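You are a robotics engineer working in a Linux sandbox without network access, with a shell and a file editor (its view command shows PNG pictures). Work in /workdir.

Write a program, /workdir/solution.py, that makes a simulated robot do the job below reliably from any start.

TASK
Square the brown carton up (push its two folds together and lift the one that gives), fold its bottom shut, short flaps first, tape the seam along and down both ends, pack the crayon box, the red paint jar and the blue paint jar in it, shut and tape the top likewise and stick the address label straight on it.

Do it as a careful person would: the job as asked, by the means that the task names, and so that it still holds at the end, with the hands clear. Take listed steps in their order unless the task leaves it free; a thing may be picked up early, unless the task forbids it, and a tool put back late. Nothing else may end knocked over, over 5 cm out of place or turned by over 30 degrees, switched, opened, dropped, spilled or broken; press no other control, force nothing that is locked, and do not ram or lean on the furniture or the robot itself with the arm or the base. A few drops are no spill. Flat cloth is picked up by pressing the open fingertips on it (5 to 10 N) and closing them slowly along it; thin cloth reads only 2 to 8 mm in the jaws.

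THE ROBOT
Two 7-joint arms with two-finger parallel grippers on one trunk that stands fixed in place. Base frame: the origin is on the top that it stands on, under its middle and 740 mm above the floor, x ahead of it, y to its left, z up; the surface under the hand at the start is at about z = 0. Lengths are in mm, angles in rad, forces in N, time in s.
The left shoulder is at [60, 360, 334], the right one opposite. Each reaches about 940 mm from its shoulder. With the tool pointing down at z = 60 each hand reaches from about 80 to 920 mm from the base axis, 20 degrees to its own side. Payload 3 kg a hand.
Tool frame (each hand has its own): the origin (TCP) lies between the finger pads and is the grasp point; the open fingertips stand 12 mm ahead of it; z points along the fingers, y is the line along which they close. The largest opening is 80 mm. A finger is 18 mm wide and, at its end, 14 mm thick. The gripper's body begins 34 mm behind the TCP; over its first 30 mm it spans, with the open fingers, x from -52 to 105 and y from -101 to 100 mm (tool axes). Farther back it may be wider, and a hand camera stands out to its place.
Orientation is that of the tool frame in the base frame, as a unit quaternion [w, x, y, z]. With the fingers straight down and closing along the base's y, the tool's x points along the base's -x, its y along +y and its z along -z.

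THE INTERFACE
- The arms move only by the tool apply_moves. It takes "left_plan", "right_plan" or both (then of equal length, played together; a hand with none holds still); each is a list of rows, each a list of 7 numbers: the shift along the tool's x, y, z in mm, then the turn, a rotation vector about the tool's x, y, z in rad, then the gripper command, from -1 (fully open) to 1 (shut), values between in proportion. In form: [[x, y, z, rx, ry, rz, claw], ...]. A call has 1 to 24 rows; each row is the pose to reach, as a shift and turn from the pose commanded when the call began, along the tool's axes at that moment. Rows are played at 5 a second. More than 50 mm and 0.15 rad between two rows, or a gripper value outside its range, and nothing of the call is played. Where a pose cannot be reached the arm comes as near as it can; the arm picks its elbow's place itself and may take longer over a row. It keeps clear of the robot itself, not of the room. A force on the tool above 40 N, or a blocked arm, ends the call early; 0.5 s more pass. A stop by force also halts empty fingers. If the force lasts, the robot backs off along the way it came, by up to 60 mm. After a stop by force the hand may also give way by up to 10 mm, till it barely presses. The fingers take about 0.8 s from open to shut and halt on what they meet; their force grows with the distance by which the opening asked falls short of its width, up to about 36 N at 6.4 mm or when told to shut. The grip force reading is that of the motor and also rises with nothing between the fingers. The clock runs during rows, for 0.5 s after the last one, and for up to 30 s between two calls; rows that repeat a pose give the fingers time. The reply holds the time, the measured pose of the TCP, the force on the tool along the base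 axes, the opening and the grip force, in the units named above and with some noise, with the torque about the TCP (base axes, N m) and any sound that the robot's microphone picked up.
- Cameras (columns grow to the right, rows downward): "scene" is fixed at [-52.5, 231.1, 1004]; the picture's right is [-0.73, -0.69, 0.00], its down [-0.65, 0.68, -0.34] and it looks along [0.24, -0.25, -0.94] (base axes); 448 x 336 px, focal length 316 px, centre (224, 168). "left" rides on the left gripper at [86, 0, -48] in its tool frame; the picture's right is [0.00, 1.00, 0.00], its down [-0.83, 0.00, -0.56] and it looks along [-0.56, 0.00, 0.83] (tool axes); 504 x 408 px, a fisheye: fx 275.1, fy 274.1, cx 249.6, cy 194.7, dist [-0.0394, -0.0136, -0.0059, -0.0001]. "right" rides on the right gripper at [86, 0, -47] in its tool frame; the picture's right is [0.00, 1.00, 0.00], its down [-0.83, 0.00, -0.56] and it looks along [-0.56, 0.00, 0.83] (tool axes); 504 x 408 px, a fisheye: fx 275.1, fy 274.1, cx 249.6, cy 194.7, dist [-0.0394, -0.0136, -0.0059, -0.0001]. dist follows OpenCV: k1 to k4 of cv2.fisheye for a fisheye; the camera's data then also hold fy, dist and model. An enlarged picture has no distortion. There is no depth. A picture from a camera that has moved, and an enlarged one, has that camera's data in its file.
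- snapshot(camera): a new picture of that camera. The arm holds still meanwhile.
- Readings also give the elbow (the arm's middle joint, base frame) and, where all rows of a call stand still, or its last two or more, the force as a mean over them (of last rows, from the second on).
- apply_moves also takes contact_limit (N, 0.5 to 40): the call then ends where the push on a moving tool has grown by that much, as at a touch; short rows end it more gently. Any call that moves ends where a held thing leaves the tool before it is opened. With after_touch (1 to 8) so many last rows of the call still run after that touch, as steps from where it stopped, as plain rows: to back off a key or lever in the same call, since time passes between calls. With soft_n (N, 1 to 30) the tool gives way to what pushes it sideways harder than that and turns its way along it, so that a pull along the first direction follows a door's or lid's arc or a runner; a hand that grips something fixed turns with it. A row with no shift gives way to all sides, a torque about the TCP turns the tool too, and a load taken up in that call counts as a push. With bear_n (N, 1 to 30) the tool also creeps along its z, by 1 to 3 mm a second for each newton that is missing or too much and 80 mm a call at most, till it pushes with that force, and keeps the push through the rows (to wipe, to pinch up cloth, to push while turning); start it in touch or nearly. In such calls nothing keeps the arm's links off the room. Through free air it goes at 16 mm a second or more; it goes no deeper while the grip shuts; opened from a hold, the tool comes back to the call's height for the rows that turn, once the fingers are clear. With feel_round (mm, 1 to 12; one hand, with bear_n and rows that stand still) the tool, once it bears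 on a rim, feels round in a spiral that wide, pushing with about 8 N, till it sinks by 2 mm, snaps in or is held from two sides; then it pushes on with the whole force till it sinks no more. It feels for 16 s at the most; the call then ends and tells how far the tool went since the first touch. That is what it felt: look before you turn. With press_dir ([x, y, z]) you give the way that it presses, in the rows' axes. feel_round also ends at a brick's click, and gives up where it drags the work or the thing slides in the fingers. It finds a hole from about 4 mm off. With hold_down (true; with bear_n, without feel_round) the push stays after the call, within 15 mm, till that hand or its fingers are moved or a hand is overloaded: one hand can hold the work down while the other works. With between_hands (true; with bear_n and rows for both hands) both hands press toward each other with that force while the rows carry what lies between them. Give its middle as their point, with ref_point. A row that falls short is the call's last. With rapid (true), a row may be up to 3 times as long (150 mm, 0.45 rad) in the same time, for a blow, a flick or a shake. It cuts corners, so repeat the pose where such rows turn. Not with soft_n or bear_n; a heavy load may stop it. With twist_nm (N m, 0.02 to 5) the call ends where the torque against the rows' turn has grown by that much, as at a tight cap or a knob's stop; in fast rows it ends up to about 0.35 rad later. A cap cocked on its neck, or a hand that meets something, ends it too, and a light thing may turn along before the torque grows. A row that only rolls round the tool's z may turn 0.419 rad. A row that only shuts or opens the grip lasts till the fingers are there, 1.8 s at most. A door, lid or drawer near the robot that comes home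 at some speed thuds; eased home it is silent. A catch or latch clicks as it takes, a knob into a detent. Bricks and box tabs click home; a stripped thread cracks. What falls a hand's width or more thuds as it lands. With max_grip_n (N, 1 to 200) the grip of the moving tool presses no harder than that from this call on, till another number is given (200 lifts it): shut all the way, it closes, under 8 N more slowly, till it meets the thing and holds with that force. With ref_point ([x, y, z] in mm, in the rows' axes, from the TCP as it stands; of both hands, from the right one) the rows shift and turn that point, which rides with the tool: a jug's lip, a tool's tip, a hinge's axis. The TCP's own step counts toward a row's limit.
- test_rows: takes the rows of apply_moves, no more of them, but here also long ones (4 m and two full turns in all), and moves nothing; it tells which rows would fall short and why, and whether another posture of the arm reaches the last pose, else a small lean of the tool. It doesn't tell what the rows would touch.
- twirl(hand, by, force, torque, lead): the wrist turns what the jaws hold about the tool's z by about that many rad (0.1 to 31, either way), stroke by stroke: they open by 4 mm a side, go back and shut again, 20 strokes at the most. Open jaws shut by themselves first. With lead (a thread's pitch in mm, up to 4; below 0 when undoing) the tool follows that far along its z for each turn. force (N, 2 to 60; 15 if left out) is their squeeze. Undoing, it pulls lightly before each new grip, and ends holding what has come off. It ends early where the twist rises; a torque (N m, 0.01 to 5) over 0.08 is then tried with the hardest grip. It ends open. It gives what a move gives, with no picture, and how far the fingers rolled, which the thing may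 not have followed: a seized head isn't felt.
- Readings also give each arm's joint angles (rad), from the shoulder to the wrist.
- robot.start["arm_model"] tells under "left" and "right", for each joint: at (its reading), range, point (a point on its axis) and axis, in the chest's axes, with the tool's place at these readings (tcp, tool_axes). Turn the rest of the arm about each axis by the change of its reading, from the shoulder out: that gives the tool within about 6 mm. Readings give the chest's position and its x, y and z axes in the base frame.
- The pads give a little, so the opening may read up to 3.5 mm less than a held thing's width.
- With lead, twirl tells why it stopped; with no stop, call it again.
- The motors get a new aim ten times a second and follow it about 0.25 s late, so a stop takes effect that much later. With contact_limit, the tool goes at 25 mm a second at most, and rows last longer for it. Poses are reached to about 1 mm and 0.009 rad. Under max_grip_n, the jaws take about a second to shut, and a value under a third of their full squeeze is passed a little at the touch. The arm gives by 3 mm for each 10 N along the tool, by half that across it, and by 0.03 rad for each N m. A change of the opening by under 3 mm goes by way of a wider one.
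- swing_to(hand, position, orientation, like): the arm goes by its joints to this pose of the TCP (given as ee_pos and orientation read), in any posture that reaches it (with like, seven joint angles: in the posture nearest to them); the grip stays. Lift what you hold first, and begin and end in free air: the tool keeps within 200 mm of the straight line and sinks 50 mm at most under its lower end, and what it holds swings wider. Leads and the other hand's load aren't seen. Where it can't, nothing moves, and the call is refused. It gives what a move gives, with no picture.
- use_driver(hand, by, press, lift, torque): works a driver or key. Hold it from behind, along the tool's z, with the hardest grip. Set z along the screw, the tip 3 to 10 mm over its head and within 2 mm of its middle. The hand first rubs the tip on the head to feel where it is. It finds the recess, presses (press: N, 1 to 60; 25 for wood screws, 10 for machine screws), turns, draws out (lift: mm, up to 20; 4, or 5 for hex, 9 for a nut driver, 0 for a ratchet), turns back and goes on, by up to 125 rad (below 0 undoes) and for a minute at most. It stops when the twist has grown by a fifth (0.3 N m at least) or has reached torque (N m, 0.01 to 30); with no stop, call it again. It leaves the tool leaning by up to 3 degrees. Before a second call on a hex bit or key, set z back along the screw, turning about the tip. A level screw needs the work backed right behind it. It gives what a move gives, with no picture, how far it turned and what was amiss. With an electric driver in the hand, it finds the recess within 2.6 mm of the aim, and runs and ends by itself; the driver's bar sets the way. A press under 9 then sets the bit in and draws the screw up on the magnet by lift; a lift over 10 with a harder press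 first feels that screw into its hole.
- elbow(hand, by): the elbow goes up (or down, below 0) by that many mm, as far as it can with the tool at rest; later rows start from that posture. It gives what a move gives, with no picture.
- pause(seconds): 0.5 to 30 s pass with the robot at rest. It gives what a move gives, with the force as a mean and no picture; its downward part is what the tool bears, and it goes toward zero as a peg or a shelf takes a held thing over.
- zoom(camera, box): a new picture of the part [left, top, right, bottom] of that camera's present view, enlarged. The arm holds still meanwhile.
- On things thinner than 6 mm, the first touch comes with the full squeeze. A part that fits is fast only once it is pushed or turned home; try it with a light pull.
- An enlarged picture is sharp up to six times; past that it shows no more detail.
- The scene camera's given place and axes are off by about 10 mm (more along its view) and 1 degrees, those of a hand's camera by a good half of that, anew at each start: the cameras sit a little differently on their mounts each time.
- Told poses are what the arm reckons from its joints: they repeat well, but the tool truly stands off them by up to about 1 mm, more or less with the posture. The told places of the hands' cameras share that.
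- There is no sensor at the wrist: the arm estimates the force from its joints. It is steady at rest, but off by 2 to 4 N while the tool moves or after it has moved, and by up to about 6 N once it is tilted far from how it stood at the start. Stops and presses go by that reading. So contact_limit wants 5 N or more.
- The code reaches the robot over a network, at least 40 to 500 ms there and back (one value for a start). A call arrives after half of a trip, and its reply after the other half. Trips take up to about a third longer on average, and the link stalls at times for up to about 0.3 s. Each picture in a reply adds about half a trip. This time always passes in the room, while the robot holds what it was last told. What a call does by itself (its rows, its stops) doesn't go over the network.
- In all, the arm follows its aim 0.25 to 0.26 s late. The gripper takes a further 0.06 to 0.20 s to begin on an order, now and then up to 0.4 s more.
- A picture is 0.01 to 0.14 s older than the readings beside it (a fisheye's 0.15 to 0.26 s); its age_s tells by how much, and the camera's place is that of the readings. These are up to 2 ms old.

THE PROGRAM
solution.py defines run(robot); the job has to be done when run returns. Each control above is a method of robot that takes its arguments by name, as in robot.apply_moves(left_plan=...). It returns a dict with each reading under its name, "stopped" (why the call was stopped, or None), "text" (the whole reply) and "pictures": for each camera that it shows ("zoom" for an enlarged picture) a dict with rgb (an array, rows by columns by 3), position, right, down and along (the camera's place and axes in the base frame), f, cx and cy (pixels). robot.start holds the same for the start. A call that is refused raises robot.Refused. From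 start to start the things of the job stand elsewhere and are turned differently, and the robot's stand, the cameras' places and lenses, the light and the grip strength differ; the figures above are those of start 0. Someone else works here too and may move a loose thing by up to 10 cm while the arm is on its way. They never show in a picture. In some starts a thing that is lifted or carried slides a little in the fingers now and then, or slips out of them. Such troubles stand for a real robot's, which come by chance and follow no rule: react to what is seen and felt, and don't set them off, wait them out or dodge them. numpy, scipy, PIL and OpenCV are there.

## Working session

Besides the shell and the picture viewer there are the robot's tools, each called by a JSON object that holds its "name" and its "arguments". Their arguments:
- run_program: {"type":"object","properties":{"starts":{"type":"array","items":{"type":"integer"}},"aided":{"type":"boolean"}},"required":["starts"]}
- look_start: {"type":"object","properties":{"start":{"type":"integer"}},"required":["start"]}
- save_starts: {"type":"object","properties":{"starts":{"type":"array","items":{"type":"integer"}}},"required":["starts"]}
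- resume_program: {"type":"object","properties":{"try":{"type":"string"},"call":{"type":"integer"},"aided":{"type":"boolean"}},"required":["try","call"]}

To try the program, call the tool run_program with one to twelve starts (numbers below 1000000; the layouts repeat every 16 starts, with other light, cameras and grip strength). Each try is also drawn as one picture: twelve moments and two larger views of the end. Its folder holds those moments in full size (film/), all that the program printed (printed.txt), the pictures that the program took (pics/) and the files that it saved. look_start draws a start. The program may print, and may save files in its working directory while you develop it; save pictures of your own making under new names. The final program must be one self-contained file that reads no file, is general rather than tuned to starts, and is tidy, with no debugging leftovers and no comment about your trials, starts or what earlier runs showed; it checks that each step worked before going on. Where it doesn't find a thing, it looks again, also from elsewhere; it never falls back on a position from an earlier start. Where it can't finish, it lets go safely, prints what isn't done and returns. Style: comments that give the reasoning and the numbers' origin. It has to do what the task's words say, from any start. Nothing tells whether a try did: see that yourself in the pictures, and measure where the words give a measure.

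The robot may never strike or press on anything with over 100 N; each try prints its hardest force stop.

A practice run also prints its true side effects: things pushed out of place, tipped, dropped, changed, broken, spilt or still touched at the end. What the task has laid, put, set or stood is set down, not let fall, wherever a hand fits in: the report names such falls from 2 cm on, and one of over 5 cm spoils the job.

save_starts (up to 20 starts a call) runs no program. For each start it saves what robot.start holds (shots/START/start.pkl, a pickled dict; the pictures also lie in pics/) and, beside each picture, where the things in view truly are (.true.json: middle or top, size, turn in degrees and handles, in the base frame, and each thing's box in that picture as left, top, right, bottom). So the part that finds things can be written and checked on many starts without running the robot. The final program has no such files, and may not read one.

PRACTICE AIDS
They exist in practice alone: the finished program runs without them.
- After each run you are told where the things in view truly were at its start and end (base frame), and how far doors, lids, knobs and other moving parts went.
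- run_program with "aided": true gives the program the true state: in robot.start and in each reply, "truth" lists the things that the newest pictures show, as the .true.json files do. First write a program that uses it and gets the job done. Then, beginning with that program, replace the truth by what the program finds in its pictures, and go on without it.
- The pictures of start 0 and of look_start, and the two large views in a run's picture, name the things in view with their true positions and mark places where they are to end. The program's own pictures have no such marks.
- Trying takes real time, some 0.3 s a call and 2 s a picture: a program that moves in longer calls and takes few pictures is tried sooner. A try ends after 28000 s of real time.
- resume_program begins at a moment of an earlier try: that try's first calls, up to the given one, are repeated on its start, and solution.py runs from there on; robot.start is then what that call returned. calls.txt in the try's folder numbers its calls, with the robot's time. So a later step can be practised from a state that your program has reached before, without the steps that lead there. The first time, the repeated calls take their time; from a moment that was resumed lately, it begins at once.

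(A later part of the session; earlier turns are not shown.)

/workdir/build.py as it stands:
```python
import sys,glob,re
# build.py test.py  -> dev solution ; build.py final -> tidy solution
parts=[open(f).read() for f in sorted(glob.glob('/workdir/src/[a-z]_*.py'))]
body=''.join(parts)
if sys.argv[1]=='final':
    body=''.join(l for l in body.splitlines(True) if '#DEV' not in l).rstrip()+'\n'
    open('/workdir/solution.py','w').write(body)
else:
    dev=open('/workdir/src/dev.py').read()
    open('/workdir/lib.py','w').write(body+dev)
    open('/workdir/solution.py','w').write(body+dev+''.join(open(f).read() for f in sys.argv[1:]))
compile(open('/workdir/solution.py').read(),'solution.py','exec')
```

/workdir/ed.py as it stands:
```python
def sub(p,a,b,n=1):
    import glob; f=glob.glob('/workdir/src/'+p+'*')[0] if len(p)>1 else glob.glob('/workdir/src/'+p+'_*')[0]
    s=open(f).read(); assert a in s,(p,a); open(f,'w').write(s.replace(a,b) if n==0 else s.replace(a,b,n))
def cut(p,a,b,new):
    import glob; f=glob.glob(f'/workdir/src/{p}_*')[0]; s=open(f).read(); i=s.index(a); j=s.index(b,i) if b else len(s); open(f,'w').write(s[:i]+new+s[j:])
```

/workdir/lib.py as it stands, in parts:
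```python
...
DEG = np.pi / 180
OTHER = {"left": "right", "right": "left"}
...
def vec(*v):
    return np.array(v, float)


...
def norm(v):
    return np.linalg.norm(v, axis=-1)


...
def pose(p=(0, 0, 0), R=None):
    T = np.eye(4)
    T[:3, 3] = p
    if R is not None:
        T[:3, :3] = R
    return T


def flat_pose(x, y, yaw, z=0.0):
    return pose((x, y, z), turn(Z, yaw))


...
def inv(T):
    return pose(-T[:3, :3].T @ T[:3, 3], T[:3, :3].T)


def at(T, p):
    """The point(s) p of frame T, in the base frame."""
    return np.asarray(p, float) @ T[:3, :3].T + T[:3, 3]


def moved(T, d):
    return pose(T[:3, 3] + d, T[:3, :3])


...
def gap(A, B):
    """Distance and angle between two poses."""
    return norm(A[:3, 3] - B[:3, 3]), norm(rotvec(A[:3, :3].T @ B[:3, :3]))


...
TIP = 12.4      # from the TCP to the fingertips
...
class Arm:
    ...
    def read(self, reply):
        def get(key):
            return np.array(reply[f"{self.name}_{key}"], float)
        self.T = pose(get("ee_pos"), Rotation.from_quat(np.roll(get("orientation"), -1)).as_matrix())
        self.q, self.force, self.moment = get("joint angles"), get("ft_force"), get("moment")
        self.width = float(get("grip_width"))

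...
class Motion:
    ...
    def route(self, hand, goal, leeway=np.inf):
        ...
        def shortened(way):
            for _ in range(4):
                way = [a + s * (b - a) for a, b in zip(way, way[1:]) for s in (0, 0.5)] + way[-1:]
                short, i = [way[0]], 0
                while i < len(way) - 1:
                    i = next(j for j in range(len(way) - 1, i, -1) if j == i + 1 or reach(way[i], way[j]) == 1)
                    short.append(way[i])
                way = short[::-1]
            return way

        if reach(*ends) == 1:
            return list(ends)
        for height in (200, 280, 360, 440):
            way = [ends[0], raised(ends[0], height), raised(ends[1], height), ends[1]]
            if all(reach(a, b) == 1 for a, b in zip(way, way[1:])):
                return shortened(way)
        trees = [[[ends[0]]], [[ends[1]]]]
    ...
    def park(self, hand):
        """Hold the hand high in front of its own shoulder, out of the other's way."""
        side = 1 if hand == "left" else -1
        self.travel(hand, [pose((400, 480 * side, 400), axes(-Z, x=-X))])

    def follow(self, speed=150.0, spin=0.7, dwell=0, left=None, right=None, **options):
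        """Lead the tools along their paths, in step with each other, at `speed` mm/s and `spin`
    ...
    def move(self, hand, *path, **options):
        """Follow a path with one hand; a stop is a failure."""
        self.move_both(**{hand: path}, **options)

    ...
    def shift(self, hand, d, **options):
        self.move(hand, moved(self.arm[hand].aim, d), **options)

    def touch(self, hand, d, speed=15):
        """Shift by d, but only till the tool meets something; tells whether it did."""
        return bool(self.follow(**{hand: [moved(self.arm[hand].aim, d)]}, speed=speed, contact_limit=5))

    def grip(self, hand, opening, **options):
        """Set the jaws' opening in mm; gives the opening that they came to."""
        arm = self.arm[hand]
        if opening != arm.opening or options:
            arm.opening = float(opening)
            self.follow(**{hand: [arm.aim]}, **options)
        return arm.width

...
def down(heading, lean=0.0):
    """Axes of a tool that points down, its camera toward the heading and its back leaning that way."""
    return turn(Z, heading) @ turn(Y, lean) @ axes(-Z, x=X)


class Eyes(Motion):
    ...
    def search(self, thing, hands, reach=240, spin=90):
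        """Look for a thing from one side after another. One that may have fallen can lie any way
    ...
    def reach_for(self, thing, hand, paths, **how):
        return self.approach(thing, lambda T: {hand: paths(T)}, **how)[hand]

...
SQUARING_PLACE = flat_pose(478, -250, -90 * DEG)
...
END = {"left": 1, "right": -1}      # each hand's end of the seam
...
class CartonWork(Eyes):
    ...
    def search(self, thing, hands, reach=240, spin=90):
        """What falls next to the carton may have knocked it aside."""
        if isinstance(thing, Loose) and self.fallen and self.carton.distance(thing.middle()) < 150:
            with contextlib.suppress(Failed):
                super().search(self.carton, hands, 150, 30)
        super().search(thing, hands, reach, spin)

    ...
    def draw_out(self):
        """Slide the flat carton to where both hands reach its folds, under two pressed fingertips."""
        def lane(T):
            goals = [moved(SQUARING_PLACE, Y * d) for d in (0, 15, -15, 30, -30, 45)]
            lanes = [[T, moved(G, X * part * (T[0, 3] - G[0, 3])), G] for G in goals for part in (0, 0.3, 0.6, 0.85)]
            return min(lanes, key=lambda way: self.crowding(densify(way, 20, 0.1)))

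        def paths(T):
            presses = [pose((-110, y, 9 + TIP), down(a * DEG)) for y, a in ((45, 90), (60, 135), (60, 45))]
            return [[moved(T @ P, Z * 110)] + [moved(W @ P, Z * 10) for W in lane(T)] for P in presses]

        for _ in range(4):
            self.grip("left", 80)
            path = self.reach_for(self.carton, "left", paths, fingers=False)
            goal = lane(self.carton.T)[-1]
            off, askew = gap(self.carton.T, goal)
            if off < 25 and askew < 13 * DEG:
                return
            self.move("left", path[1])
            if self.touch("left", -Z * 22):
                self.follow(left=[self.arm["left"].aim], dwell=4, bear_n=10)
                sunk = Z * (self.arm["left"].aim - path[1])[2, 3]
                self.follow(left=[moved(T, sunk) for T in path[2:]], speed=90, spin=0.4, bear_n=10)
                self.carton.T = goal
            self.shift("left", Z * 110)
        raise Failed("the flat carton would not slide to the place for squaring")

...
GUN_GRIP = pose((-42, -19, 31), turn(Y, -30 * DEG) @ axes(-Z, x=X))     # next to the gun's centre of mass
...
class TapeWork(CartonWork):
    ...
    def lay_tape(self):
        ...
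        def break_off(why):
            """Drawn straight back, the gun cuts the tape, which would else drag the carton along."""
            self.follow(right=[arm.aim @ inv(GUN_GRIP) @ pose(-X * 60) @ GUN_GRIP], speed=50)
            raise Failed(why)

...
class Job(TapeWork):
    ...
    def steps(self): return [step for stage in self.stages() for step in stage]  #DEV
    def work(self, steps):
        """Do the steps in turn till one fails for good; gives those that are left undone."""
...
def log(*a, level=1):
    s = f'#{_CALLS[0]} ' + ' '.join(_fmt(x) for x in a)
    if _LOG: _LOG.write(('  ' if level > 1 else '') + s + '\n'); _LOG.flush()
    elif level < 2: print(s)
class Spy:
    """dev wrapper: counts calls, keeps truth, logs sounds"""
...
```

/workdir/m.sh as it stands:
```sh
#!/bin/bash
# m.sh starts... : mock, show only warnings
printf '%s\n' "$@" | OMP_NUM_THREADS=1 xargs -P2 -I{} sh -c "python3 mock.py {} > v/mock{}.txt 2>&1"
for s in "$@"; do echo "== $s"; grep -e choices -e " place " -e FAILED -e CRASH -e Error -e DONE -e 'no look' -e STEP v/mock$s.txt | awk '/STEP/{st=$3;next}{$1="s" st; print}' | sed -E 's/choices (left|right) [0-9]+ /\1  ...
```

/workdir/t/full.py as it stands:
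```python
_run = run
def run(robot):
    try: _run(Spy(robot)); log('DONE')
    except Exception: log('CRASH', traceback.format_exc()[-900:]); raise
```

```bash
cd /workdir && cat > q2.py <<'EOF'
from ed import *
sub('h','''            """Drawn straight back, the gun cuts the tape, which would else drag the carton along."""
            self.follow(right=[arm.aim @ inv(GUN_GRIP) @ pose(-X * 60) @ GUN_GRIP], speed=50)
''','''            """Draw the gun straight back first, so that its nose can't drag the carton along."""
            self.follow(right=[arm.aim @ inv(GUN_GRIP) @ pose(-X * 45) @ GUN_GRIP], speed=50)
''')
sub('g','''        """Slide the flat carton to where both hands reach its folds, under two pressed fingertips."""
''','''        """Slide the flat carton to where both hands reach its folds, under two pressed fingertips.
        They can't keep it from turning, so if its other end lags, the other hand draws that after."""
''')
sub('g','''            presses = [pose((-110, y, 9 + TIP), down(a * DEG)) for y, a in ((45, 90), (60, 135), (60, 45))]
''','''            presses = [pose(ends[hand] + Y * y, down(a * DEG)) for y, a in ((0, 90), (15, 135), (15, 45))]
''')
sub('g','''        for _ in range(4):
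            self.grip("left", 80)
            path = self.reach_for(self.carton, "left", paths, fingers=False)
            goal = lane(self.carton.T)[-1]
            off, askew = gap(self.carton.T, goal)
            if off < 25 and askew < 13 * DEG:
                return
            self.move("left", path[1])
            if self.touch("left", -Z * 22):
                self.follow(left=[self.arm["left"].aim], dwell=4, bear_n=10)
                sunk = Z * (self.arm["left"].aim - path[1])[2, 3]
                self.follow(left=[moved(T, sunk) for T in path[2:]], speed=90, spin=0.4, bear_n=10)
                self.carton.T = goal
            self.shift("left", Z * 110)
''','''        hand, ends = "left", {h: vec(-110 * END[h], 45, 9 + TIP) for h in OTHER}
        for _ in range(5):
            self.grip(hand, 80)
            path = self.reach_for(self.carton, hand, paths, fingers=False)
            goal = lane(self.carton.T)[-1]
            off, askew = gap(self.carton.T, goal)
            if off < 25 and askew < 13 * DEG:
                return
            lag = {h: norm(at(goal, end) - at(self.carton.T, end)) for h, end in ends.items()}
            if off < 80 and lag[OTHER[hand]] > lag[hand] + 10:
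                self.park(hand)
                hand = OTHER[hand]
                continue
            self.move(hand, path[1])
            if self.touch(hand, -Z * 22):
                self.follow(**{hand: [self.arm[hand].aim]}, dwell=4, bear_n=10)
                sunk = Z * (self.arm[hand].aim - path[1])[2, 3]
                self.follow(**{hand: [moved(T, sunk) for T in path[2:]]}, speed=90, spin=0.4, bear_n=10)
                self.carton.T = goal
            self.shift(hand, Z * 110)
''')
EOF
python3 q2.py
cat > t/x10.py <<'EOF'
def run(robot):
    job = Job(Spy(robot))
    try:
        for n in range(3):
            if job.work(job.steps()[n:n + 1]): log('UNDONE', n); break
        log('DONE')
    except Exception: log('CRASH', traceback.format_exc()[-900:])
EOF
python3 build.py t/x10.py; timeout 200 ./m.sh 1 | cut -c1-800
# how askew has the flat carton been after its first slide, in earlier runs?
python3 - <<'EOF'
import glob,re
out=[]
for f in sorted(glob.glob('/workdir/runs/0[5-8]*_start*/log.txt')):
    L=open(f).read().splitlines(); step=None; rows=[]; drags=0
    for l in L:
        m=re.search(r'STEP (\d+)',l)
        if m: step=int(m[1])
        if step==2:
            if ' table left' in l: break
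            m=re.search(r'spot carton \d+ sup ([\d.]+) \[(\S+) (\S+)\] (\S+)',l)
            if m and float(m[1])>.6 and float(m[2])>380: rows.append(float(m[4]))
    if rows and int(f.split('/')[-2][:3])>=58: out.append((round(rows[0]+90),round(rows[-1]+90),f.split('/')[-2]))
out.sort(); print(len(out), out[:14], out[-4:])
EOF
```

```text
== 1
s2 DONE;
92 [(-19, -13, '084_start1'), (-9, -9, '082_start241'), (-7, -7, '081_start225'), (-4, -4, '081_start223'), (-4, -4, '082_start233'), (-4, -3, '080_start215'), (-3, -4, '062_start141'), (-3, -4, '081_start221'), (-3, -4, '082_start237'), (-3, -3, '058_start104'), (-3, -3, '058_start109'), (-3, -3, '059_start125'), (-3, -3, '062_start130'), (-3, -3, '062_start133')] [(0, 0, '080_start211'), (0, 1, '081_start227'), (0, 1, '084_start3'), (2, 1, '062_start131')]
```

{"name": "run_program", "arguments": {"starts": [1], "aided": true}}

```text
start 1: the program ran to its end; ended at 232 s after 75 calls; force stops 0; side effects: none; picture: runs/085_start1/film.png
truly, at the start (base frame, mm): crayon box middle [285.0, 76.0, 17.0], turned 109.0 degrees; paint jar middle [214.0, 9.0, 26.0], turned 106.0 degrees; paint jar middle [189.0, 96.0, 26.0], turned 106.0 degrees; address label middle [8.0, 148.0, 75.0], turned -77.0 degrees; carton leaflet middle [526.0, -138.0, 133.0], turned -97.0 degrees; red tape gun middle [165.0, -541.0, 29.0], turned 13.0 degrees
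truly, at the end (base frame, mm): brown carton middle [471.0, -192.0, 2.0], turned -90.0 degrees; crayon box middle [285.0, 76.0, 17.0], turned 109.0 degrees; brown carton inside top [429.0, -192.0, 74.0], turned -90.0 degrees; paint jar middle [214.0, 9.0, 26.0], turned 106.0 degrees; paint jar middle [189.0, 96.0, 26.0], turned 106.0 degrees; address label middle [8.0, 148.0, 75.0], turned -77.0 degrees; brown carton left wall middle [471.0, -101.0, 73.0], turned to 81.5 degrees (shut 90.0, open 0.0); brown carton left top flap middle [551.0, -101.0, 73.0], turned to 0.0 degrees (shut 90.0, open 0.0); brown carton left bottom flap middle [391.0, -101.0, 73.0], turned to 0.0 degrees (shut 90.0, open 0.0); brown carton right wall middle [470.0, -305.0, 73.0], turned to 81.5 degrees (shut 90.0, open 0.0); brown carton right top flap middle [550.0, -305.0, 73.0], turned to -0.0 degrees (shut 90.0, open 0.0); brown carton right bottom flap middle [390.0, -304.0, 73.0], turned to -0.0 degrees (shut 90.0, open 0.0); brown carton front top flap middle [555.0, -193.0, 2.0], turned to 0.1 degrees (shut 90.0, open 0.0); brown carton back wall middle [471.0, -213.0, 144.0], turned to 98.5 degrees (shut 90.0, open 0.0); brown carton front bottom flap middle [387.0, -192.0, 2.0], turned to 0.0 degrees (shut 90.0, open 0.0); brown carton back top flap middle [554.0, -213.0, 144.0], turned to 0.0 degrees (shut 90.0, open 0.0)
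truly, parts that move: brown carton right top flap turns from 90 (shut) to 0 (open) degrees: -0 at the start, -0 to -0 on the way, -0 at the end; brown carton back top flap turns from 90 (shut) to 0 (open) degrees: 0 at the start, 0 to 0 on the way, 0 at the end; brown carton back wall turns from 90 (shut) to 0 (open) degrees: 178 at the start, 45 to 178 on the way, 98.5 at the end; brown carton front top flap turns from 90 (shut) to 0 (open) degrees: 0 at the start, 0 to 0.1 on the way, 0.1 at the end; brown carton left top flap turns from 90 (shut) to 0 (open) degrees: 0 at the start, 0 to 0 on the way, 0 at the end; brown carton left wall turns from 90 (shut) to 0 (open) degrees: 2 at the start, 2 to 135 on the way, 81.5 at the end; brown carton back bottom flap turns from 90 (shut) to 0 (open) degrees: 0 at the start, 0 to 0 on the way, 0 at the end; brown carton front bottom flap turns from 90 (shut) to 0 (open) degrees: 0 at the start, 0 to 0.1 on the way, 0 at the end
```

```bash
cd /workdir; python3 lg.py 085_start1 2 45 66 | cut -c1-150 | grep -v choices | head -30
```

```text
== runs/085_start1
45 s spot leaflet 16 sup 0.76 [509.7 -835.0] -90.6 moved 5.25 ERR [-0.01 2.25] 0.62 z 133.0
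45 s2 STEP 2 square the carton clock 103.2 cpu 32
46 s2 swing left [452.9 148.9 267.4] q [0.27 -0.21 0.27 2.48 -0.14 0.90 -1.17] off 0.01 None
47 s2 swing left [125.2 -117.1 131.9] q [0.76 0.21 0.64 2.46 -0.25 0.53 -2.02] off 0.02 None
48 s2 spot carton 16 sup 0.88 [100.0 -241.0] -73.1 moved 1.03 ERR [-2.12 -0.02] 0.09 z 2.00
49 s2 rows left t 126.5 [125.4 -118.1 31.1] err [-0.01 0.20 -0.30] 0.00 F [0.60 1.00 0.00] w 80.1 q [0.94 0.50 0.41 2.39 -0.58 0.35 -1.78] None
50 s2 rows left t 128.4 [126.0 -118.8 23.1] err [0.59 -0.50 13.7] 0.00 F [1.00 -0.60 2.30] w 80.1 q [0.95 0.52 0.39 2.38 -0.60 0.33 -1.76] row 5 (left
51 s2 rows left t 130.4 [126.0 -119.0 22.5] err [0.00 -0.20 -0.60] 0.01 F [2.30 1.40 9.10] w 79.6 q [0.95 0.52 0.38 2.38 -0.61 0.32 -1.76] None
52 s2 rows left t 136.0 [537.3 -141.9 22.4] err [-0.70 -1.90 -0.10] 0.01 F [-3.10 1.80 10.4] w 80.1 q [0.41 0.96 0.47 1.54 -0.55 0.78 -2.82] None
53 s2 rows left t 137.7 [536.4 -140.9 127.6] err [-0.90 1.00 -4.80] 0.02 F [0.50 1.30 0.10] w 80.1 q [0.36 0.77 0.55 1.60 -0.48 0.92 -2.84] None
54 s2 swing left [537.7 -140.4 131.6] q [0.35 0.76 0.56 1.61 -0.48 0.91 -2.85] off 0.00 None
55 s2 spot carton 16 sup 0.93 [470.8 -251.8] -89.9 moved 7.46 ERR [-1.75 0.40] -0.12 z 2.00
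56 s2 rows left t 145.5 [537.8 -140.2 131.4] err [-0.20 -0.20 0.00] 0.00 F [0.50 0.60 1.90] w 49.9 q [0.35 0.76 0.56 1.61 -0.48 0.91 -2.85] None
57 s2 swing left [470.2 -62.5 124.1] q [0.75 0.39 0.04 2.16 0.24 0.47 -0.99] off 0.05 None
58 s2 swing right [513.2 -627.7 308.9] q [-0.55 -0.12 0.04 2.32 -0.16 0.76 -0.28] off 0.01 None
59 s2 swing right [471.3 -441.6 127.8] q [-0.41 0.07 0.15 2.59 0.51 0.63 0.87] off 0.14 None
61 s2 spot carton 16 sup 0.98 [471.0 -250.5] -90.1 moved 1.27 ERR [-0.50 -0.15] 0.12 z 2.00
62 s2 rows left t 160.0 [472.0 -61.8 18.4] err [0.60 -0.32 -0.13] 0.00 F [-1.20 1.40 0.50] w 49.9 q [0.73 0.65 0.07 2.10 0.29 0.28 -1.07] None
62 s2 rows right t 160.0 [470.8 -440.5 19.7] err [0.20 0.30 0.19] 0.00 F [0.50 0.50 1.40] w 49.5 q [-0.51 0.41 0.27 2.53 0.60 0.35 0.74] None
63 s2 rows left t 163.2 [471.8 -61.3 13.9] err [0.40 0.18 7.37] 0.00 F [-0.60 0.40 0.70] w 49.9 q [0.72 0.66 0.08 2.10 0.29 0.28 -1.07] row 11 (left h
63 s2 table left 0.13 [-0.60 0.40 0.70]
64 s2 rows right t 166.5 [471.2 -440.9 14.5] err [0.60 -0.10 6.99] 0.00 F [1.30 0.40 2.10] w 49.5 q [-0.51 0.43 0.27 2.52 0.60 0.34 0.73] row 12 (righ
64 s2 table right -0.07 [1.30 0.40 2.10]
65 s2 rows left t 168.6 [471.3 -66.9 13.9] err [-0.09 -0.42 -0.63] 0.00 F [0.30 1.60 1.40] w 49.9 q [0.73 0.66 0.07 2.09 0.29 0.28 -1.06] None
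65 s2 rows right t 168.6 [470.4 -435.3 17.5] err [-0.21 0.51 -0.37] 0.00 F [1.40 0.00 1.00] w 49.5 q [-0.50 0.42 0.28 2.53 0.61 0.34 0.74] None
66 s2 rows left t 170.1 [473.3 -69.9 14.5] err [1.95 11.6 -0.25] 0.01 F [-1.70 28.5 7.00] w 49.9 q [0.75 0.67 0.06 2.07 0.28 0.31 -1.03] None
66 s2 rows right t 170.1 [471.4 -431.5 20.6] err [0.76 -10.7 2.95] 0.02 F [-0.10 -26.3 0.10] w 49.7 q [-0.49 0.41 0.28 2.54 0.61 0.33 0.76] None
66 s2 edges [-169.7 1.91 3.72] [168.7 0.83 11.4] [-1.60 54.8 6.90]
```

```bash
cd /workdir && cat > t/x10.py <<'EOF'
def run(robot):
    global SQUARING_PLACE
    job = Job(Spy(robot))
    try:
        for n in range(3):
            if n == 2:
                k = int(robot.start['left_ee_pos'][0] * 10) % 4
                real = SQUARING_PLACE; SQUARING_PLACE = [flat_pose(454, -232, -109 * DEG), flat_pose(425, -225, -118 * DEG), flat_pose(500, -250, -72 * DEG), flat_pose(454, -232, -109 * DEG)][k]
                job.draw_out(); SQUARING_PLACE = real; log('INJECT', k)
            if job.work(job.steps()[n:n + 1]): log('UNDONE', n); break
        log('DONE')
    except Exception: log('CRASH', traceback.format_exc()[-900:])
EOF
python3 build.py t/x10.py; timeout 300 ./m.sh 1 3 | cut -c1-800
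```

```text
== 1
s2 DONE;
== 3
s2 DONE;
```

{"name": "run_program", "arguments": {"starts": [1,3,0], "aided": true}}

```text
start 1: the program ran to its end; ended at 294 s after 101 calls; force stops 0; side effects: none; picture: runs/086_start1/film.png
truly, at the start (base frame, mm): crayon box middle [285.0, 76.0, 17.0], turned 109.0 degrees; paint jar middle [214.0, 9.0, 26.0], turned 106.0 degrees; paint jar middle [189.0, 96.0, 26.0], turned 106.0 degrees; address label middle [8.0, 148.0, 75.0], turned -77.0 degrees; carton leaflet middle [526.0, -138.0, 133.0], turned -97.0 degrees; red tape gun middle [165.0, -541.0, 29.0], turned 13.0 degrees
truly, at the end (base frame, mm): brown carton middle [466.0, -195.0, 2.0], turned -86.0 degrees; crayon box middle [285.0, 76.0, 17.0], turned 109.0 degrees; brown carton inside top [424.0, -198.0, 74.0], turned -86.0 degrees; paint jar middle [214.0, 9.0, 26.0], turned 106.0 degrees; paint jar middle [189.0, 96.0, 26.0], turned 106.0 degrees; address label middle [8.0, 148.0, 75.0], turned -77.0 degrees; brown carton left wall middle [459.0, -104.0, 73.0], turned to 81.2 degrees (shut 90.0, open 0.0); brown carton left top flap middle [539.0, -98.0, 73.0], turned to 0.0 degrees (shut 90.0, open 0.0); brown carton left bottom flap middle [379.0, -110.0, 73.0], turned to 0.0 degrees (shut 90.0, open 0.0); brown carton right wall middle [474.0, -307.0, 73.0], turned to 81.2 degrees (shut 90.0, open 0.0); brown carton right top flap middle [554.0, -301.0, 72.0], turned to 0.1 degrees (shut 90.0, open 0.0); brown carton right bottom flap middle [394.0, -313.0, 72.0], turned to -0.0 degrees (shut 90.0, open 0.0); brown carton front top flap middle [549.0, -189.0, 2.0], turned to 0.1 degrees (shut 90.0, open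 0.0); brown carton front bottom flap middle [382.0, -201.0, 2.0], turned to 0.1 degrees (shut 90.0, open 0.0); brown carton back wall middle [467.0, -216.0, 144.0], turned to 98.8 degrees (shut 90.0, open 0.0); brown carton back top flap middle [551.0, -210.0, 144.0], turned to 0.4 degrees (shut 90.0, open 0.0)
truly, parts that move: brown carton right top flap turns from 90 (shut) to 0 (open) degrees: -0 at the start, -0 to 0.2 on the way, 0.1 at the end; brown carton back top flap turns from 90 (shut) to 0 (open) degrees: 0 at the start, 0 to 0.4 on the way, 0.4 at the end; brown carton back wall turns from 90 (shut) to 0 (open) degrees: 178 at the start, 45 to 178 on the way, 98.8 at the end; brown carton front top flap turns from 90 (shut) to 0 (open) degrees: 0 at the start, 0 to 0.2 on the way, 0.1 at the end; brown carton left top flap turns from 90 (shut) to 0 (open) degrees: 0 at the start, 0 to 0 on the way, 0 at the end; brown carton left wall turns from 90 (shut) to 0 (open) degrees: 2 at the start, 2 to 135 on the way, 81.2 at the end; brown carton back bottom flap turns from 90 (shut) to 0 (open) degrees: 0 at the start, 0 to 0 on the way, 0 at the end; brown carton front bottom flap turns from 90 (shut) to 0 (open) degrees: 0 at the start, 0 to 0.1 on the way, 0.1 at the end

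start 3: the program ran to its end; ended at 260 s after 98 calls; force stops 0; side effects: none; picture: runs/086_start3/film.png
truly, at the start (base frame, mm): crayon box middle [386.0, 235.0, 17.0], turned 171.0 degrees; brown carton inside top [111.0, -147.0, 74.0], turned -61.0 degrees; paint jar middle [412.0, 141.0, 26.0], turned 168.0 degrees; paint jar middle [324.0, 160.0, 26.0], turned 168.0 degrees; address label middle [8.0, 129.0, 75.0], turned -68.0 degrees; carton leaflet middle [497.0, -146.0, 133.0], turned -82.0 degrees; goods board middle [377.0, 194.0, 3.0], turned 168.0 degrees; purple painting shirt middle [370.0, 541.0, 6.0], its own corners (two of the hem, then the upper outer ends) [[203.0, 310.0, 8.0], [536.0, 310.0, 3.0], [622.0, 655.0, 3.0], [118.0, 655.0, 8.0]], the middle of its top edge [370.0, 744.0, 6.0], 100% lying open; orange painting shirt middle [330.0, 541.0, 2.0], its own corners (two of the hem, then the upper outer ends) [[163.0, 310.0, 2.0], [497.0, 310.0, 2.0], [582.0, 656.0, 2.0], [78.0, 656.0, 3.0]], the middle of its top edge [330.0, 744.0, 2.0], 100% lying open; brown carton right top flap middle [300.0, -238.0, 4.0], turned to -0.0 degrees (shut 90.0, open 0.0); brown carton back top flap middle [289.0, -209.0, 11.0], turned to 0.0 degrees (shut 90.0, open 0.0)
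truly, at the end (base frame, mm): brown carton middle [451.0, -206.0, 2.0], turned -78.0 degrees; crayon box middle [386.0, 235.0, 17.0], turned 171.0 degrees; brown carton inside top [410.0, -215.0, 74.0], turned -78.0 degrees; paint jar middle [412.0, 141.0, 26.0], turned 168.0 degrees; paint jar middle [324.0, 160.0, 26.0], turned 168.0 degrees; address label middle [8.0, 129.0, 75.0], turned -68.0 degrees; brown carton left wall middle [432.0, -118.0, 73.0], turned to 80.7 degrees (shut 90.0, open 0.0); brown carton left top flap middle [511.0, -101.0, 73.0], turned to 0.2 degrees (shut 90.0, open 0.0); brown carton left bottom flap middle [354.0, -134.0, 73.0], turned to 0.0 degrees (shut 90.0, open 0.0); brown carton right wall middle [475.0, -317.0, 73.0], turned to 80.7 degrees (shut 90.0, open 0.0); brown carton right bottom flap middle [397.0, -333.0, 72.0], turned to -0.0 degrees (shut 90.0, open 0.0); brown carton right top flap middle [553.0, -300.0, 72.0], turned to 0.1 degrees (shut 90.0, open 0.0); brown carton front top flap middle [533.0, -189.0, 2.0], turned to 0.1 degrees (shut 90.0, open 0.0); brown carton front bottom flap middle [369.0, -224.0, 2.0], turned to 0.1 degrees (shut 90.0, open 0.0); brown carton back wall middle [456.0, -228.0, 144.0], turned to 99.3 degrees (shut 90.0, open 0.0); brown carton back bottom flap middle [374.0, -246.0, 144.0], turned to 0.0 degrees (shut 90.0, open 0.0)
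truly, parts that move: brown carton right top flap turns from 90 (shut) to 0 (open) degrees: -0 at the start, -0 to 0.1 on the way, 0.1 at the end; brown carton back top flap turns from 90 (shut) to 0 (open) degrees: 0 at the start, 0 to 0.5 on the way, 0.3 at the end; brown carton back wall turns from 90 (shut) to 0 (open) degrees: 178 at the start, 45 to 178 on the way, 99.3 at the end; brown carton front top flap turns from 90 (shut) to 0 (open) degrees: 0 at the start, 0 to 0.1 on the way, 0.1 at the end; brown carton left top flap turns from 90 (shut) to 0 (open) degrees: 0 at the start, 0 to 0.3 on the way, 0.2 at the end; brown carton back bottom flap turns from 90 (shut) to 0 (open) degrees: 0 at the start, 0 to 0 on the way, 0 at the end; brown carton left wall turns from 90 (shut) to 0 (open) degrees: 2 at the start, 2 to 135 on the way, 80.7 at the end; brown carton front bottom flap turns from 90 (shut) to 0 (open) degrees: 0 at the start, 0 to 0.1 on the way, 0.1 at the end

start 0: the program ran to its end; ended at 242 s after 90 calls; force stops 0; side effects: none; picture: runs/086_start0/film.png
truly, at the start (base frame, mm): crayon box middle [363.0, 158.0, 17.0], turned -40.0 degrees; brown carton inside top [73.0, -164.0, 74.0], turned -107.0 degrees; paint jar middle [389.0, 252.0, 26.0], turned -43.0 degrees; paint jar middle [455.0, 191.0, 26.0], turned -43.0 degrees; address label middle [39.0, 128.0, 75.0], turned -76.0 degrees; carton leaflet middle [514.0, -173.0, 133.0], turned -93.0 degrees; goods board middle [392.0, 188.0, 3.0], turned -43.0 degrees; brown carton left top flap middle [198.0, -171.0, 8.0], turned to 0.0 degrees (shut 90.0, open 0.0); brown carton front top flap middle [193.0, -201.0, 2.0], turned to 0.0 degrees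 (shut 90.0, open 0.0); brown carton back top flap middle [152.0, -335.0, 11.0], turned to 0.0 degrees (shut 90.0, open 0.0); purple painting shirt middle [370.0, 541.0, 6.0], its own corners (two of the hem, then the upper outer ends) [[203.0, 310.0, 8.0], [536.0, 310.0, 3.0], [621.0, 655.0, 3.0], [118.0, 655.0, 8.0]], the middle of its top edge [370.0, 744.0, 6.0], 100% lying open
truly, at the end (base frame, mm): brown carton middle [482.0, -186.0, 2.0], turned -93.0 degrees; crayon box middle [363.0, 158.0, 17.0], turned -40.0 degrees; brown carton inside top [440.0, -184.0, 74.0], turned -93.0 degrees; paint jar middle [389.0, 252.0, 26.0], turned -43.0 degrees; paint jar middle [455.0, 191.0, 26.0], turned -43.0 degrees; address label middle [39.0, 128.0, 75.0], turned -76.0 degrees; brown carton left wall middle [487.0, -95.0, 73.0], turned to 80.8 degrees (shut 90.0, open 0.0); brown carton left top flap middle [567.0, -100.0, 73.0], turned to 0.4 degrees (shut 90.0, open 0.0); brown carton left bottom flap middle [407.0, -91.0, 73.0], turned to 0.0 degrees (shut 90.0, open 0.0); brown carton right wall middle [476.0, -299.0, 73.0], turned to 80.8 degrees (shut 90.0, open 0.0); brown carton right top flap middle [556.0, -303.0, 72.0], turned to -0.0 degrees (shut 90.0, open 0.0); brown carton right bottom flap middle [396.0, -295.0, 72.0], turned to 0.0 degrees (shut 90.0, open 0.0); brown carton back wall middle [481.0, -208.0, 144.0], turned to 99.2 degrees (shut 90.0, open 0.0); brown carton front top flap middle [566.0, -190.0, 2.0], turned to 0.0 degrees (shut 90.0, open 0.0); brown carton front bottom flap middle [398.0, -182.0, 2.0], turned to 0.1 degrees (shut 90.0, open 0.0); brown carton back top flap middle [565.0, -213.0, 143.0], turned to 0.5 degrees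 (shut 90.0, open 0.0)
truly, parts that move: brown carton left top flap turns from 90 (shut) to 0 (open) degrees: 0 at the start, 0 to 0.4 on the way, 0.4 at the end; brown carton front top flap turns from 90 (shut) to 0 (open) degrees: 0 at the start, 0 to 0 on the way, 0 at the end; brown carton back top flap turns from 90 (shut) to 0 (open) degrees: 0 at the start, 0 to 0.5 on the way, 0.5 at the end; brown carton left wall turns from 90 (shut) to 0 (open) degrees: 2 at the start, 2 to 135 on the way, 80.8 at the end; brown carton back wall turns from 90 (shut) to 0 (open) degrees: 178 at the start, 45 to 178 on the way, 99.2 at the end; brown carton left bottom flap turns from 90 (shut) to 0 (open) degrees: 0 at the start, 0 to 0 on the way, 0 at the end; brown carton front bottom flap turns from 90 (shut) to 0 (open) degrees: 0 at the start, 0 to 0.1 on the way, 0.1 at the end; brown carton back bottom flap turns from 90 (shut) to 0 (open) degrees: 0 at the start, 0 to 0 on the way, 0 at the end
```

```bash
cd /workdir; for s in 1 3 0; do echo == $s; sed -n '/INJECT/,/ table left/p' runs/086_start$s/log.txt | grep -v "choices\|swing" | grep "spot\|touch\|FAIL\|INJ" | cut -c1-100; done
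```

```text
== 1
#63 INJECT 3
#65 spot carton 16 sup 0.92 [452.0 -232.2] -110.1 moved 0.25 ERR [-1.75 0.39] 0.08 z 2.00 tilt 0
#72 spot carton 16 sup 0.98 [452.0 -231.5] -110.1 moved 0.75
#74 rows right t 193.0 [471.1 -355.2 22.7] err [0.51 0.21 13.3] 0.00 F [1.10 1.10 2.30] w 79.6 q [-0
#79 spot carton 16 sup 0.98 [470.2 -255.0] -85.8 moved 9.22
#87 spot carton 16 sup 0.98 [471.8 -254.2] -86.2 moved 1.68 ERR [0.59 -0.10] 0.16 z 2.00 tilt 0
#89 rows left t 226.1 [459.2 -65.6 13.8] err [0.10 0.06 7.27] 0.00 F [-0.70 1.00 1.60] w 49.9 q [0.6
== 3
#56 INJECT 1
#58 spot carton 16 sup 0.97 [426.2 -231.5] -112.1 moved 0.50 ERR [0.55 -0.44] 0.12 z 2.00 tilt 0
#67 spot carton 16 sup 0.99 [426.0 -231.2] -112.4 moved 0.35
#69 rows right t 161.1 [439.4 -356.0 22.8] err [-0.24 -0.19 13.4] 0.00 F [-0.50 -0.20 1.30] w 79.9 q
#74 spot carton 16 sup 0.64 [469.2 -268.8] -81.0 moved 20.7
#74 spot carton 130 sup 0.98 [464.8 -268.0] -78.4 moved 22.4
#76 spot carton 16 sup 0.99 [465.0 -268.0] -78.5 moved 0.25
#84 spot carton 16 sup 0.98 [465.8 -268.5] -78.2 moved 0.90 ERR [-1.05 -0.28] 0.25 z 2.00 tilt 0
#86 rows left t 195.4 [427.1 -83.2 13.6] err [-0.15 0.25 7.07] 0.01 F [0.10 0.10 1.90] w 49.9 q [0.7
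== 0
#53 INJECT 2
#55 spot carton 16 sup 0.99 [493.5 -247.8] -74.9 moved 0.75 ERR [0.74 -0.45] -0.12 z 2.00 tilt 0
#61 spot carton 16 sup 0.98 [495.5 -249.0] -74.8 moved 2.36 ERR [-1.00 -1.90] -0.24 z 2.00 tilt 0
#63 rows right t 148.5 [583.3 -338.8 21.5] err [0.99 0.56 12.1] 0.00 F [1.50 -3.40 1.20] w 79.8 q [-
#68 spot carton 16 sup 0.96 [481.0 -244.8] -93.7 moved 6.05 ERR [-1.79 -1.66] -0.28 z 2.00 tilt 0
#76 spot carton 16 sup 0.97 [480.2 -244.2] -92.8 moved 0.90 ERR [-1.35 0.32] -1.24 z 2.00 tilt 0
#78 rows left t 177.8 [489.6 -55.3 13.8] err [0.25 0.15 7.27] 0.00 F [0.50 0.70 -0.30] w 49.8 q [0.6
```

```bash
cd /workdir && python3 build.py t/full.py && timeout 400 ./m.sh 2 9 | cut -c1-300; python3 build.py final && cp solution.py final_087.py && rm -rf src_087 && cp -r src src_087 && wc solution.py && awk 'length>120' solution.py | head; grep -n -i "DEV\|MOCK\|log(\|trial\|start [0-9]\|open(\|truth\|pickle" solution.py | head; python3 -m pyflakes solution.py 2>&1 | head
```

```text
== 2
s3 place [457.0 -146.0] 108.5 6;s6 place [443.0 -226.0] 108.0 6;s8 left (-1 joint@(0, 3)/30);s12 place [457.0 -146.0] 104.0 6;s17 place [300.0 -130.0] 100.0 6;s18 DONE;
== 9
s3 place [457.0 -146.0] 108.5 6;s6 place [443.0 -226.0] 108.0 6;s12 place [457.0 -146.0] 104.0 6;s17 place [300.0 -130.0] 100.0 6;s18 DONE;
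  2252  15215 116121 solution.py
817:        return np.log(cv2.GaussianBlur(self.rgb.astype(np.float32), (0, 0), 0.7) + 8)
835:        grey = np.log(view.colour(points).mean(-1) + 10)
python3.13: No module named pyflakes
```

{"name": "run_program", "arguments": {"starts": [242,243,244,245,246,247,248,249,250,251,252,253]}}

```text
start 242: the program ran to its end; ended at 1134 s after 542 calls; force stops 0; side effects: none; picture: runs/087_start242/film.png
truly, at the start (base frame, mm): brown carton middle [163.0, -136.0, 2.0], turned -106.0 degrees; crayon box middle [245.0, 188.0, 17.0], turned -111.0 degrees; brown carton inside top [123.0, -125.0, 74.0], turned -106.0 degrees; paint jar middle [343.0, 194.0, 26.0], turned -114.0 degrees; paint jar middle [306.0, 112.0, 26.0], turned -114.0 degrees; address label middle [6.0, 157.0, 75.0], turned -106.0 degrees; carton leaflet middle [516.0, -170.0, 133.0], turned -86.0 degrees; goods board middle [283.0, 171.0, 3.0], turned -114.0 degrees; purple painting shirt middle [370.0, 541.0, 6.0], its own corners (two of the hem, then the upper outer ends) [[203.0, 310.0, 8.0], [536.0, 310.0, 3.0], [622.0, 655.0, 3.0], [118.0, 655.0, 8.0]], the middle of its top edge [370.0, 744.0, 6.0], 100% lying open; orange painting shirt middle [330.0, 541.0, 2.0], its own corners (two of the hem, then the upper outer ends) [[163.0, 310.0, 2.0], [497.0, 310.0, 2.0], [582.0, 656.0, 2.0], [78.0, 656.0, 3.0]], the middle of its top edge [330.0, 744.0, 2.0], 100% lying open
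truly, at the end (base frame, mm): brown carton middle [370.0, -117.0, 50.0], turned -79.0 degrees; brown carton inside top [300.0, -131.0, 8.0], turned -79.0 degrees; address label middle [261.0, -133.0, 100.0], turned -168.0 degrees; purple painting shirt middle [370.0, 541.0, 6.0], its own corners (two of the hem, then the upper outer ends) [[203.0, 310.0, 8.0], [536.0, 310.0, 3.0], [622.0, 655.0, 3.0], [118.0, 655.0, 8.0]], the middle of its top edge [370.0, 744.0, 6.0], 100% lying open; orange painting shirt middle [330.0, 541.0, 2.0], its own corners (two of the hem, then the upper outer ends) [[163.0, 310.0, 2.0], [497.0, 310.0, 2.0], [582.0, 656.0, 2.0], [78.0, 656.0, 3.0]], the middle of its top edge [330.0, 744.0, 2.0], 100% lying open; brown carton right top flap middle [313.0, -195.0, 93.0], turned to 92.7 degrees (shut 90.0, open 0.0); red tape gun middle [163.0, -538.0, 29.0], turned 11.0 degrees; brown carton right wall middle [319.0, -230.0, 50.0], turned to 90.4 degrees (shut 90.0, open 0.0)
truly, parts that move: brown carton left top flap turns from 90 (shut) to 0 (open) degrees: 0 at the start, -147.8 to 159.2 on the way, 96.6 at the end; brown carton front top flap turns from 90 (shut) to 0 (open) degrees: 0 at the start, -98.9 to 90.6 on the way, 90.5 at the end; brown carton back top flap turns from 90 (shut) to 0 (open) degrees: 0 at the start, -101.1 to 90.6 on the way, 90.4 at the end; brown carton left wall turns from 90 (shut) to 0 (open) degrees: 2 at the start, 2 to 135 on the way, 90.4 at the end; brown carton back wall turns from 90 (shut) to 0 (open) degrees: 178 at the start, 45 to 178 on the way, 89.6 at the end; brown carton back bottom flap turns from 90 (shut) to 0 (open) degrees: 0 at the start, 0 to 90.3 on the way, 89.9 at the end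; brown carton left bottom flap turns from 90 (shut) to 0 (open) degrees: 0 at the start, 0 to 150.4 on the way, 89.7 at the end; brown carton front bottom flap turns from 90 (shut) to 0 (open) degrees: 0 at the start, 0 to 90.3 on the way, 89.9 at the end
The carton is packed, taped and labelled.

start 243: the program ran to its end; ended at 1394 s after 597 calls; force stops 0; side effects: none; picture: runs/087_start243/film.png
truly, at the start (base frame, mm): crayon box middle [386.0, 235.0, 17.0], turned 171.0 degrees; brown carton inside top [111.0, -147.0, 74.0], turned -61.0 degrees; paint jar middle [412.0, 141.0, 26.0], turned 168.0 degrees; paint jar middle [324.0, 160.0, 26.0], turned 168.0 degrees; address label middle [8.0, 129.0, 75.0], turned -68.0 degrees; carton leaflet middle [497.0, -146.0, 133.0], turned -82.0 degrees; goods board middle [377.0, 194.0, 3.0], turned 168.0 degrees; purple painting shirt middle [370.0, 541.0, 6.0], its own corners (two of the hem, then the upper outer ends) [[203.0, 310.0, 8.0], [536.0, 310.0, 3.0], [622.0, 655.0, 3.0], [118.0, 655.0, 8.0]], the middle of its top edge [370.0, 744.0, 6.0], 100% lying open; brown carton right top flap middle [300.0, -238.0, 4.0], turned to -0.0 degrees (shut 90.0, open 0.0); brown carton back top flap middle [289.0, -209.0, 11.0], turned to 0.0 degrees (shut 90.0, open 0.0); orange painting shirt middle [330.0, 541.0, 2.0], its own corners (two of the hem, then the upper outer ends) [[163.0, 310.0, 2.0], [497.0, 310.0, 2.0], [582.0, 656.0, 2.0], [78.0, 656.0, 3.0]], the middle of its top edge [330.0, 744.0, 2.0], 100% lying open
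truly, at the end (base frame, mm): brown carton middle [349.0, -118.0, 50.0], turned -80.0 degrees; brown carton inside top [279.0, -130.0, 8.0], turned -80.0 degrees; address label middle [243.0, -135.0, 100.0], turned -170.0 degrees; purple painting shirt middle [370.0, 541.0, 6.0], its own corners (two of the hem, then the upper outer ends) [[203.0, 310.0, 8.0], [536.0, 310.0, 3.0], [622.0, 655.0, 3.0], [118.0, 655.0, 8.0]], the middle of its top edge [370.0, 744.0, 6.0], 100% lying open; orange painting shirt middle [330.0, 541.0, 2.0], its own corners (two of the hem, then the upper outer ends) [[163.0, 310.0, 2.0], [497.0, 310.0, 2.0], [582.0, 656.0, 2.0], [78.0, 656.0, 3.0]], the middle of its top edge [330.0, 744.0, 2.0], 100% lying open; brown carton right top flap middle [290.0, -195.0, 92.0], turned to 94.1 degrees (shut 90.0, open 0.0); brown carton right wall middle [296.0, -230.0, 50.0], turned to 90.3 degrees (shut 90.0, open 0.0); red tape gun middle [138.0, -551.0, 29.0], turned 16.0 degrees
truly, parts that move: brown carton right top flap turns from 90 (shut) to 0 (open) degrees: -0 at the start, -145.1 to 155.1 on the way, 94.1 at the end; brown carton back top flap turns from 90 (shut) to 0 (open) degrees: 0 at the start, -100.9 to 90.6 on the way, 90.4 at the end; brown carton back wall turns from 90 (shut) to 0 (open) degrees: 178 at the start, 45 to 178 on the way, 89.7 at the end; brown carton front top flap turns from 90 (shut) to 0 (open) degrees: 0 at the start, -100.7 to 90.6 on the way, 90.5 at the end; brown carton back bottom flap turns from 90 (shut) to 0 (open) degrees: 0 at the start, 0 to 90.3 on the way, 89.9 at the end; brown carton left top flap turns from 90 (shut) to 0 (open) degrees: 0 at the start, -148 to 154.8 on the way, 93.9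 at the end; brown carton left wall turns from 90 (shut) to 0 (open) degrees: 2 at the start, 2 to 135 on the way, 90.3 at the end; brown carton front bottom flap turns from 90 (shut) to 0 (open) degrees: 0 at the start, 0 to 90.3 on the way, 90 at the end
Trying again, as the tape gun slipped out of the fingers.
The carton is packed, taped and labelled.

start 244: the program ran to its end; ended at 1249 s after 535 calls; force stops 0; side effects: none; picture: runs/087_start244/film.png
truly, at the start (base frame, mm): crayon box middle [325.0, 256.0, 17.0], turned 179.0 degrees; brown carton inside top [68.0, -165.0, 74.0], turned -90.0 degrees; paint jar middle [364.0, 166.0, 26.0], turned 176.0 degrees; paint jar middle [274.0, 172.0, 26.0], turned 176.0 degrees; address label middle [22.0, 165.0, 75.0], turned -90.0 degrees; carton leaflet middle [510.0, -165.0, 133.0], turned -90.0 degrees; goods board middle [322.0, 214.0, 3.0], turned 176.0 degrees; purple painting shirt middle [370.0, 541.0, 6.0], its own corners (two of the hem, then the upper outer ends) [[203.0, 310.0, 8.0], [536.0, 310.0, 3.0], [621.0, 655.0, 3.0], [118.0, 655.0, 8.0]], the middle of its top edge [370.0, 744.0, 6.0], 100% lying open; orange painting shirt middle [330.0, 541.0, 2.0], its own corners (two of the hem, then the upper outer ends) [[163.0, 310.0, 2.0], [497.0, 310.0, 2.0], [582.0, 656.0, 2.0], [77.0, 656.0, 3.0]], the middle of its top edge [330.0, 744.0, 2.0], 100% lying open
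truly, at the end (base frame, mm): brown carton middle [370.0, -118.0, 50.0], turned -79.0 degrees; brown carton inside top [299.0, -131.0, 8.0], turned -79.0 degrees; address label middle [262.0, -136.0, 100.0], turned -169.0 degrees; purple painting shirt middle [370.0, 541.0, 6.0], its own corners (two of the hem, then the upper outer ends) [[203.0, 310.0, 8.0], [536.0, 310.0, 3.0], [621.0, 655.0, 3.0], [118.0, 655.0, 8.0]], the middle of its top edge [370.0, 744.0, 6.0], 100% lying open; orange painting shirt middle [330.0, 541.0, 2.0], its own corners (two of the hem, then the upper outer ends) [[163.0, 310.0, 2.0], [497.0, 310.0, 2.0], [582.0, 656.0, 2.0], [77.0, 656.0, 3.0]], the middle of its top edge [330.0, 744.0, 2.0], 100% lying open; red tape gun middle [176.0, -535.0, 29.0], turned 11.0 degrees; brown carton right top flap middle [312.0, -195.0, 93.0], turned to 92.7 degrees (shut 90.0, open 0.0); brown carton right wall middle [318.0, -231.0, 50.0], turned to 90.4 degrees (shut 90.0, open 0.0)
truly, parts that move: brown carton front top flap turns from 90 (shut) to 0 (open) degrees: 0 at the start, -98.8 to 90.6 on the way, 90.5 at the end; brown carton left top flap turns from 90 (shut) to 0 (open) degrees: 0 at the start, -148.2 to 158.6 on the way, 96.2 at the end; brown carton back top flap turns from 90 (shut) to 0 (open) degrees: 0 at the start, -101.1 to 90.6 on the way, 90.3 at the end; brown carton right top flap turns from 90 (shut) to 0 (open) degrees: -0 at the start, -142.5 to 152.9 on the way, 92.7 at the end; brown carton back wall turns from 90 (shut) to 0 (open) degrees: 178 at the start, 45 to 178 on the way, 89.6 at the end; brown carton left wall turns from 90 (shut) to 0 (open) degrees: 2 at the start, 2 to 135 on the way, 90.4 at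 the end; brown carton back bottom flap turns from 90 (shut) to 0 (open) degrees: 0 at the start, 0 to 90.3 on the way, 89.9 at the end; brown carton front bottom flap turns from 90 (shut) to 0 (open) degrees: 0 at the start, 0 to 90.3 on the way, 89.9 at the end
The carton is packed, taped and labelled.

start 245: the program ran to its end; ended at 1156 s after 523 calls; force stops 0; side effects: none; picture: runs/087_start245/film.png
truly, at the start (base frame, mm): crayon box middle [235.0, 63.0, 17.0], turned -37.0 degrees; brown carton inside top [68.0, -165.0, 74.0], turned -90.0 degrees; address label middle [22.0, 165.0, 75.0], turned -90.0 degrees; carton leaflet middle [510.0, -165.0, 133.0], turned -90.0 degrees
truly, at the end (base frame, mm): brown carton middle [370.0, -148.0, 50.0], turned -79.0 degrees; brown carton inside top [299.0, -161.0, 8.0], turned -79.0 degrees; address label middle [261.0, -163.0, 100.0], turned -168.0 degrees; purple painting shirt middle [370.0, 541.0, 6.0], its own corners (two of the hem, then the upper outer ends) [[203.0, 310.0, 8.0], [536.0, 310.0, 3.0], [622.0, 655.0, 3.0], [118.0, 655.0, 8.0]], the middle of its top edge [370.0, 744.0, 6.0], 100% lying open; orange painting shirt middle [330.0, 541.0, 2.0], its own corners (two of the hem, then the upper outer ends) [[163.0, 310.0, 2.0], [497.0, 310.0, 2.0], [582.0, 656.0, 2.0], [78.0, 656.0, 3.0]], the middle of its top edge [330.0, 744.0, 2.0], 100% lying open; brown carton right top flap middle [312.0, -225.0, 92.0], turned to 93.3 degrees (shut 90.0, open 0.0); brown carton right wall middle [318.0, -260.0, 50.0], turned to 91.0 degrees (shut 90.0, open 0.0); red tape gun middle [171.0, -538.0, 29.0], turned 9.0 degrees; brown carton front top flap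 middle [335.0, -155.0, 98.0], turned to 90.5 degrees (shut 90.0, open 0.0)
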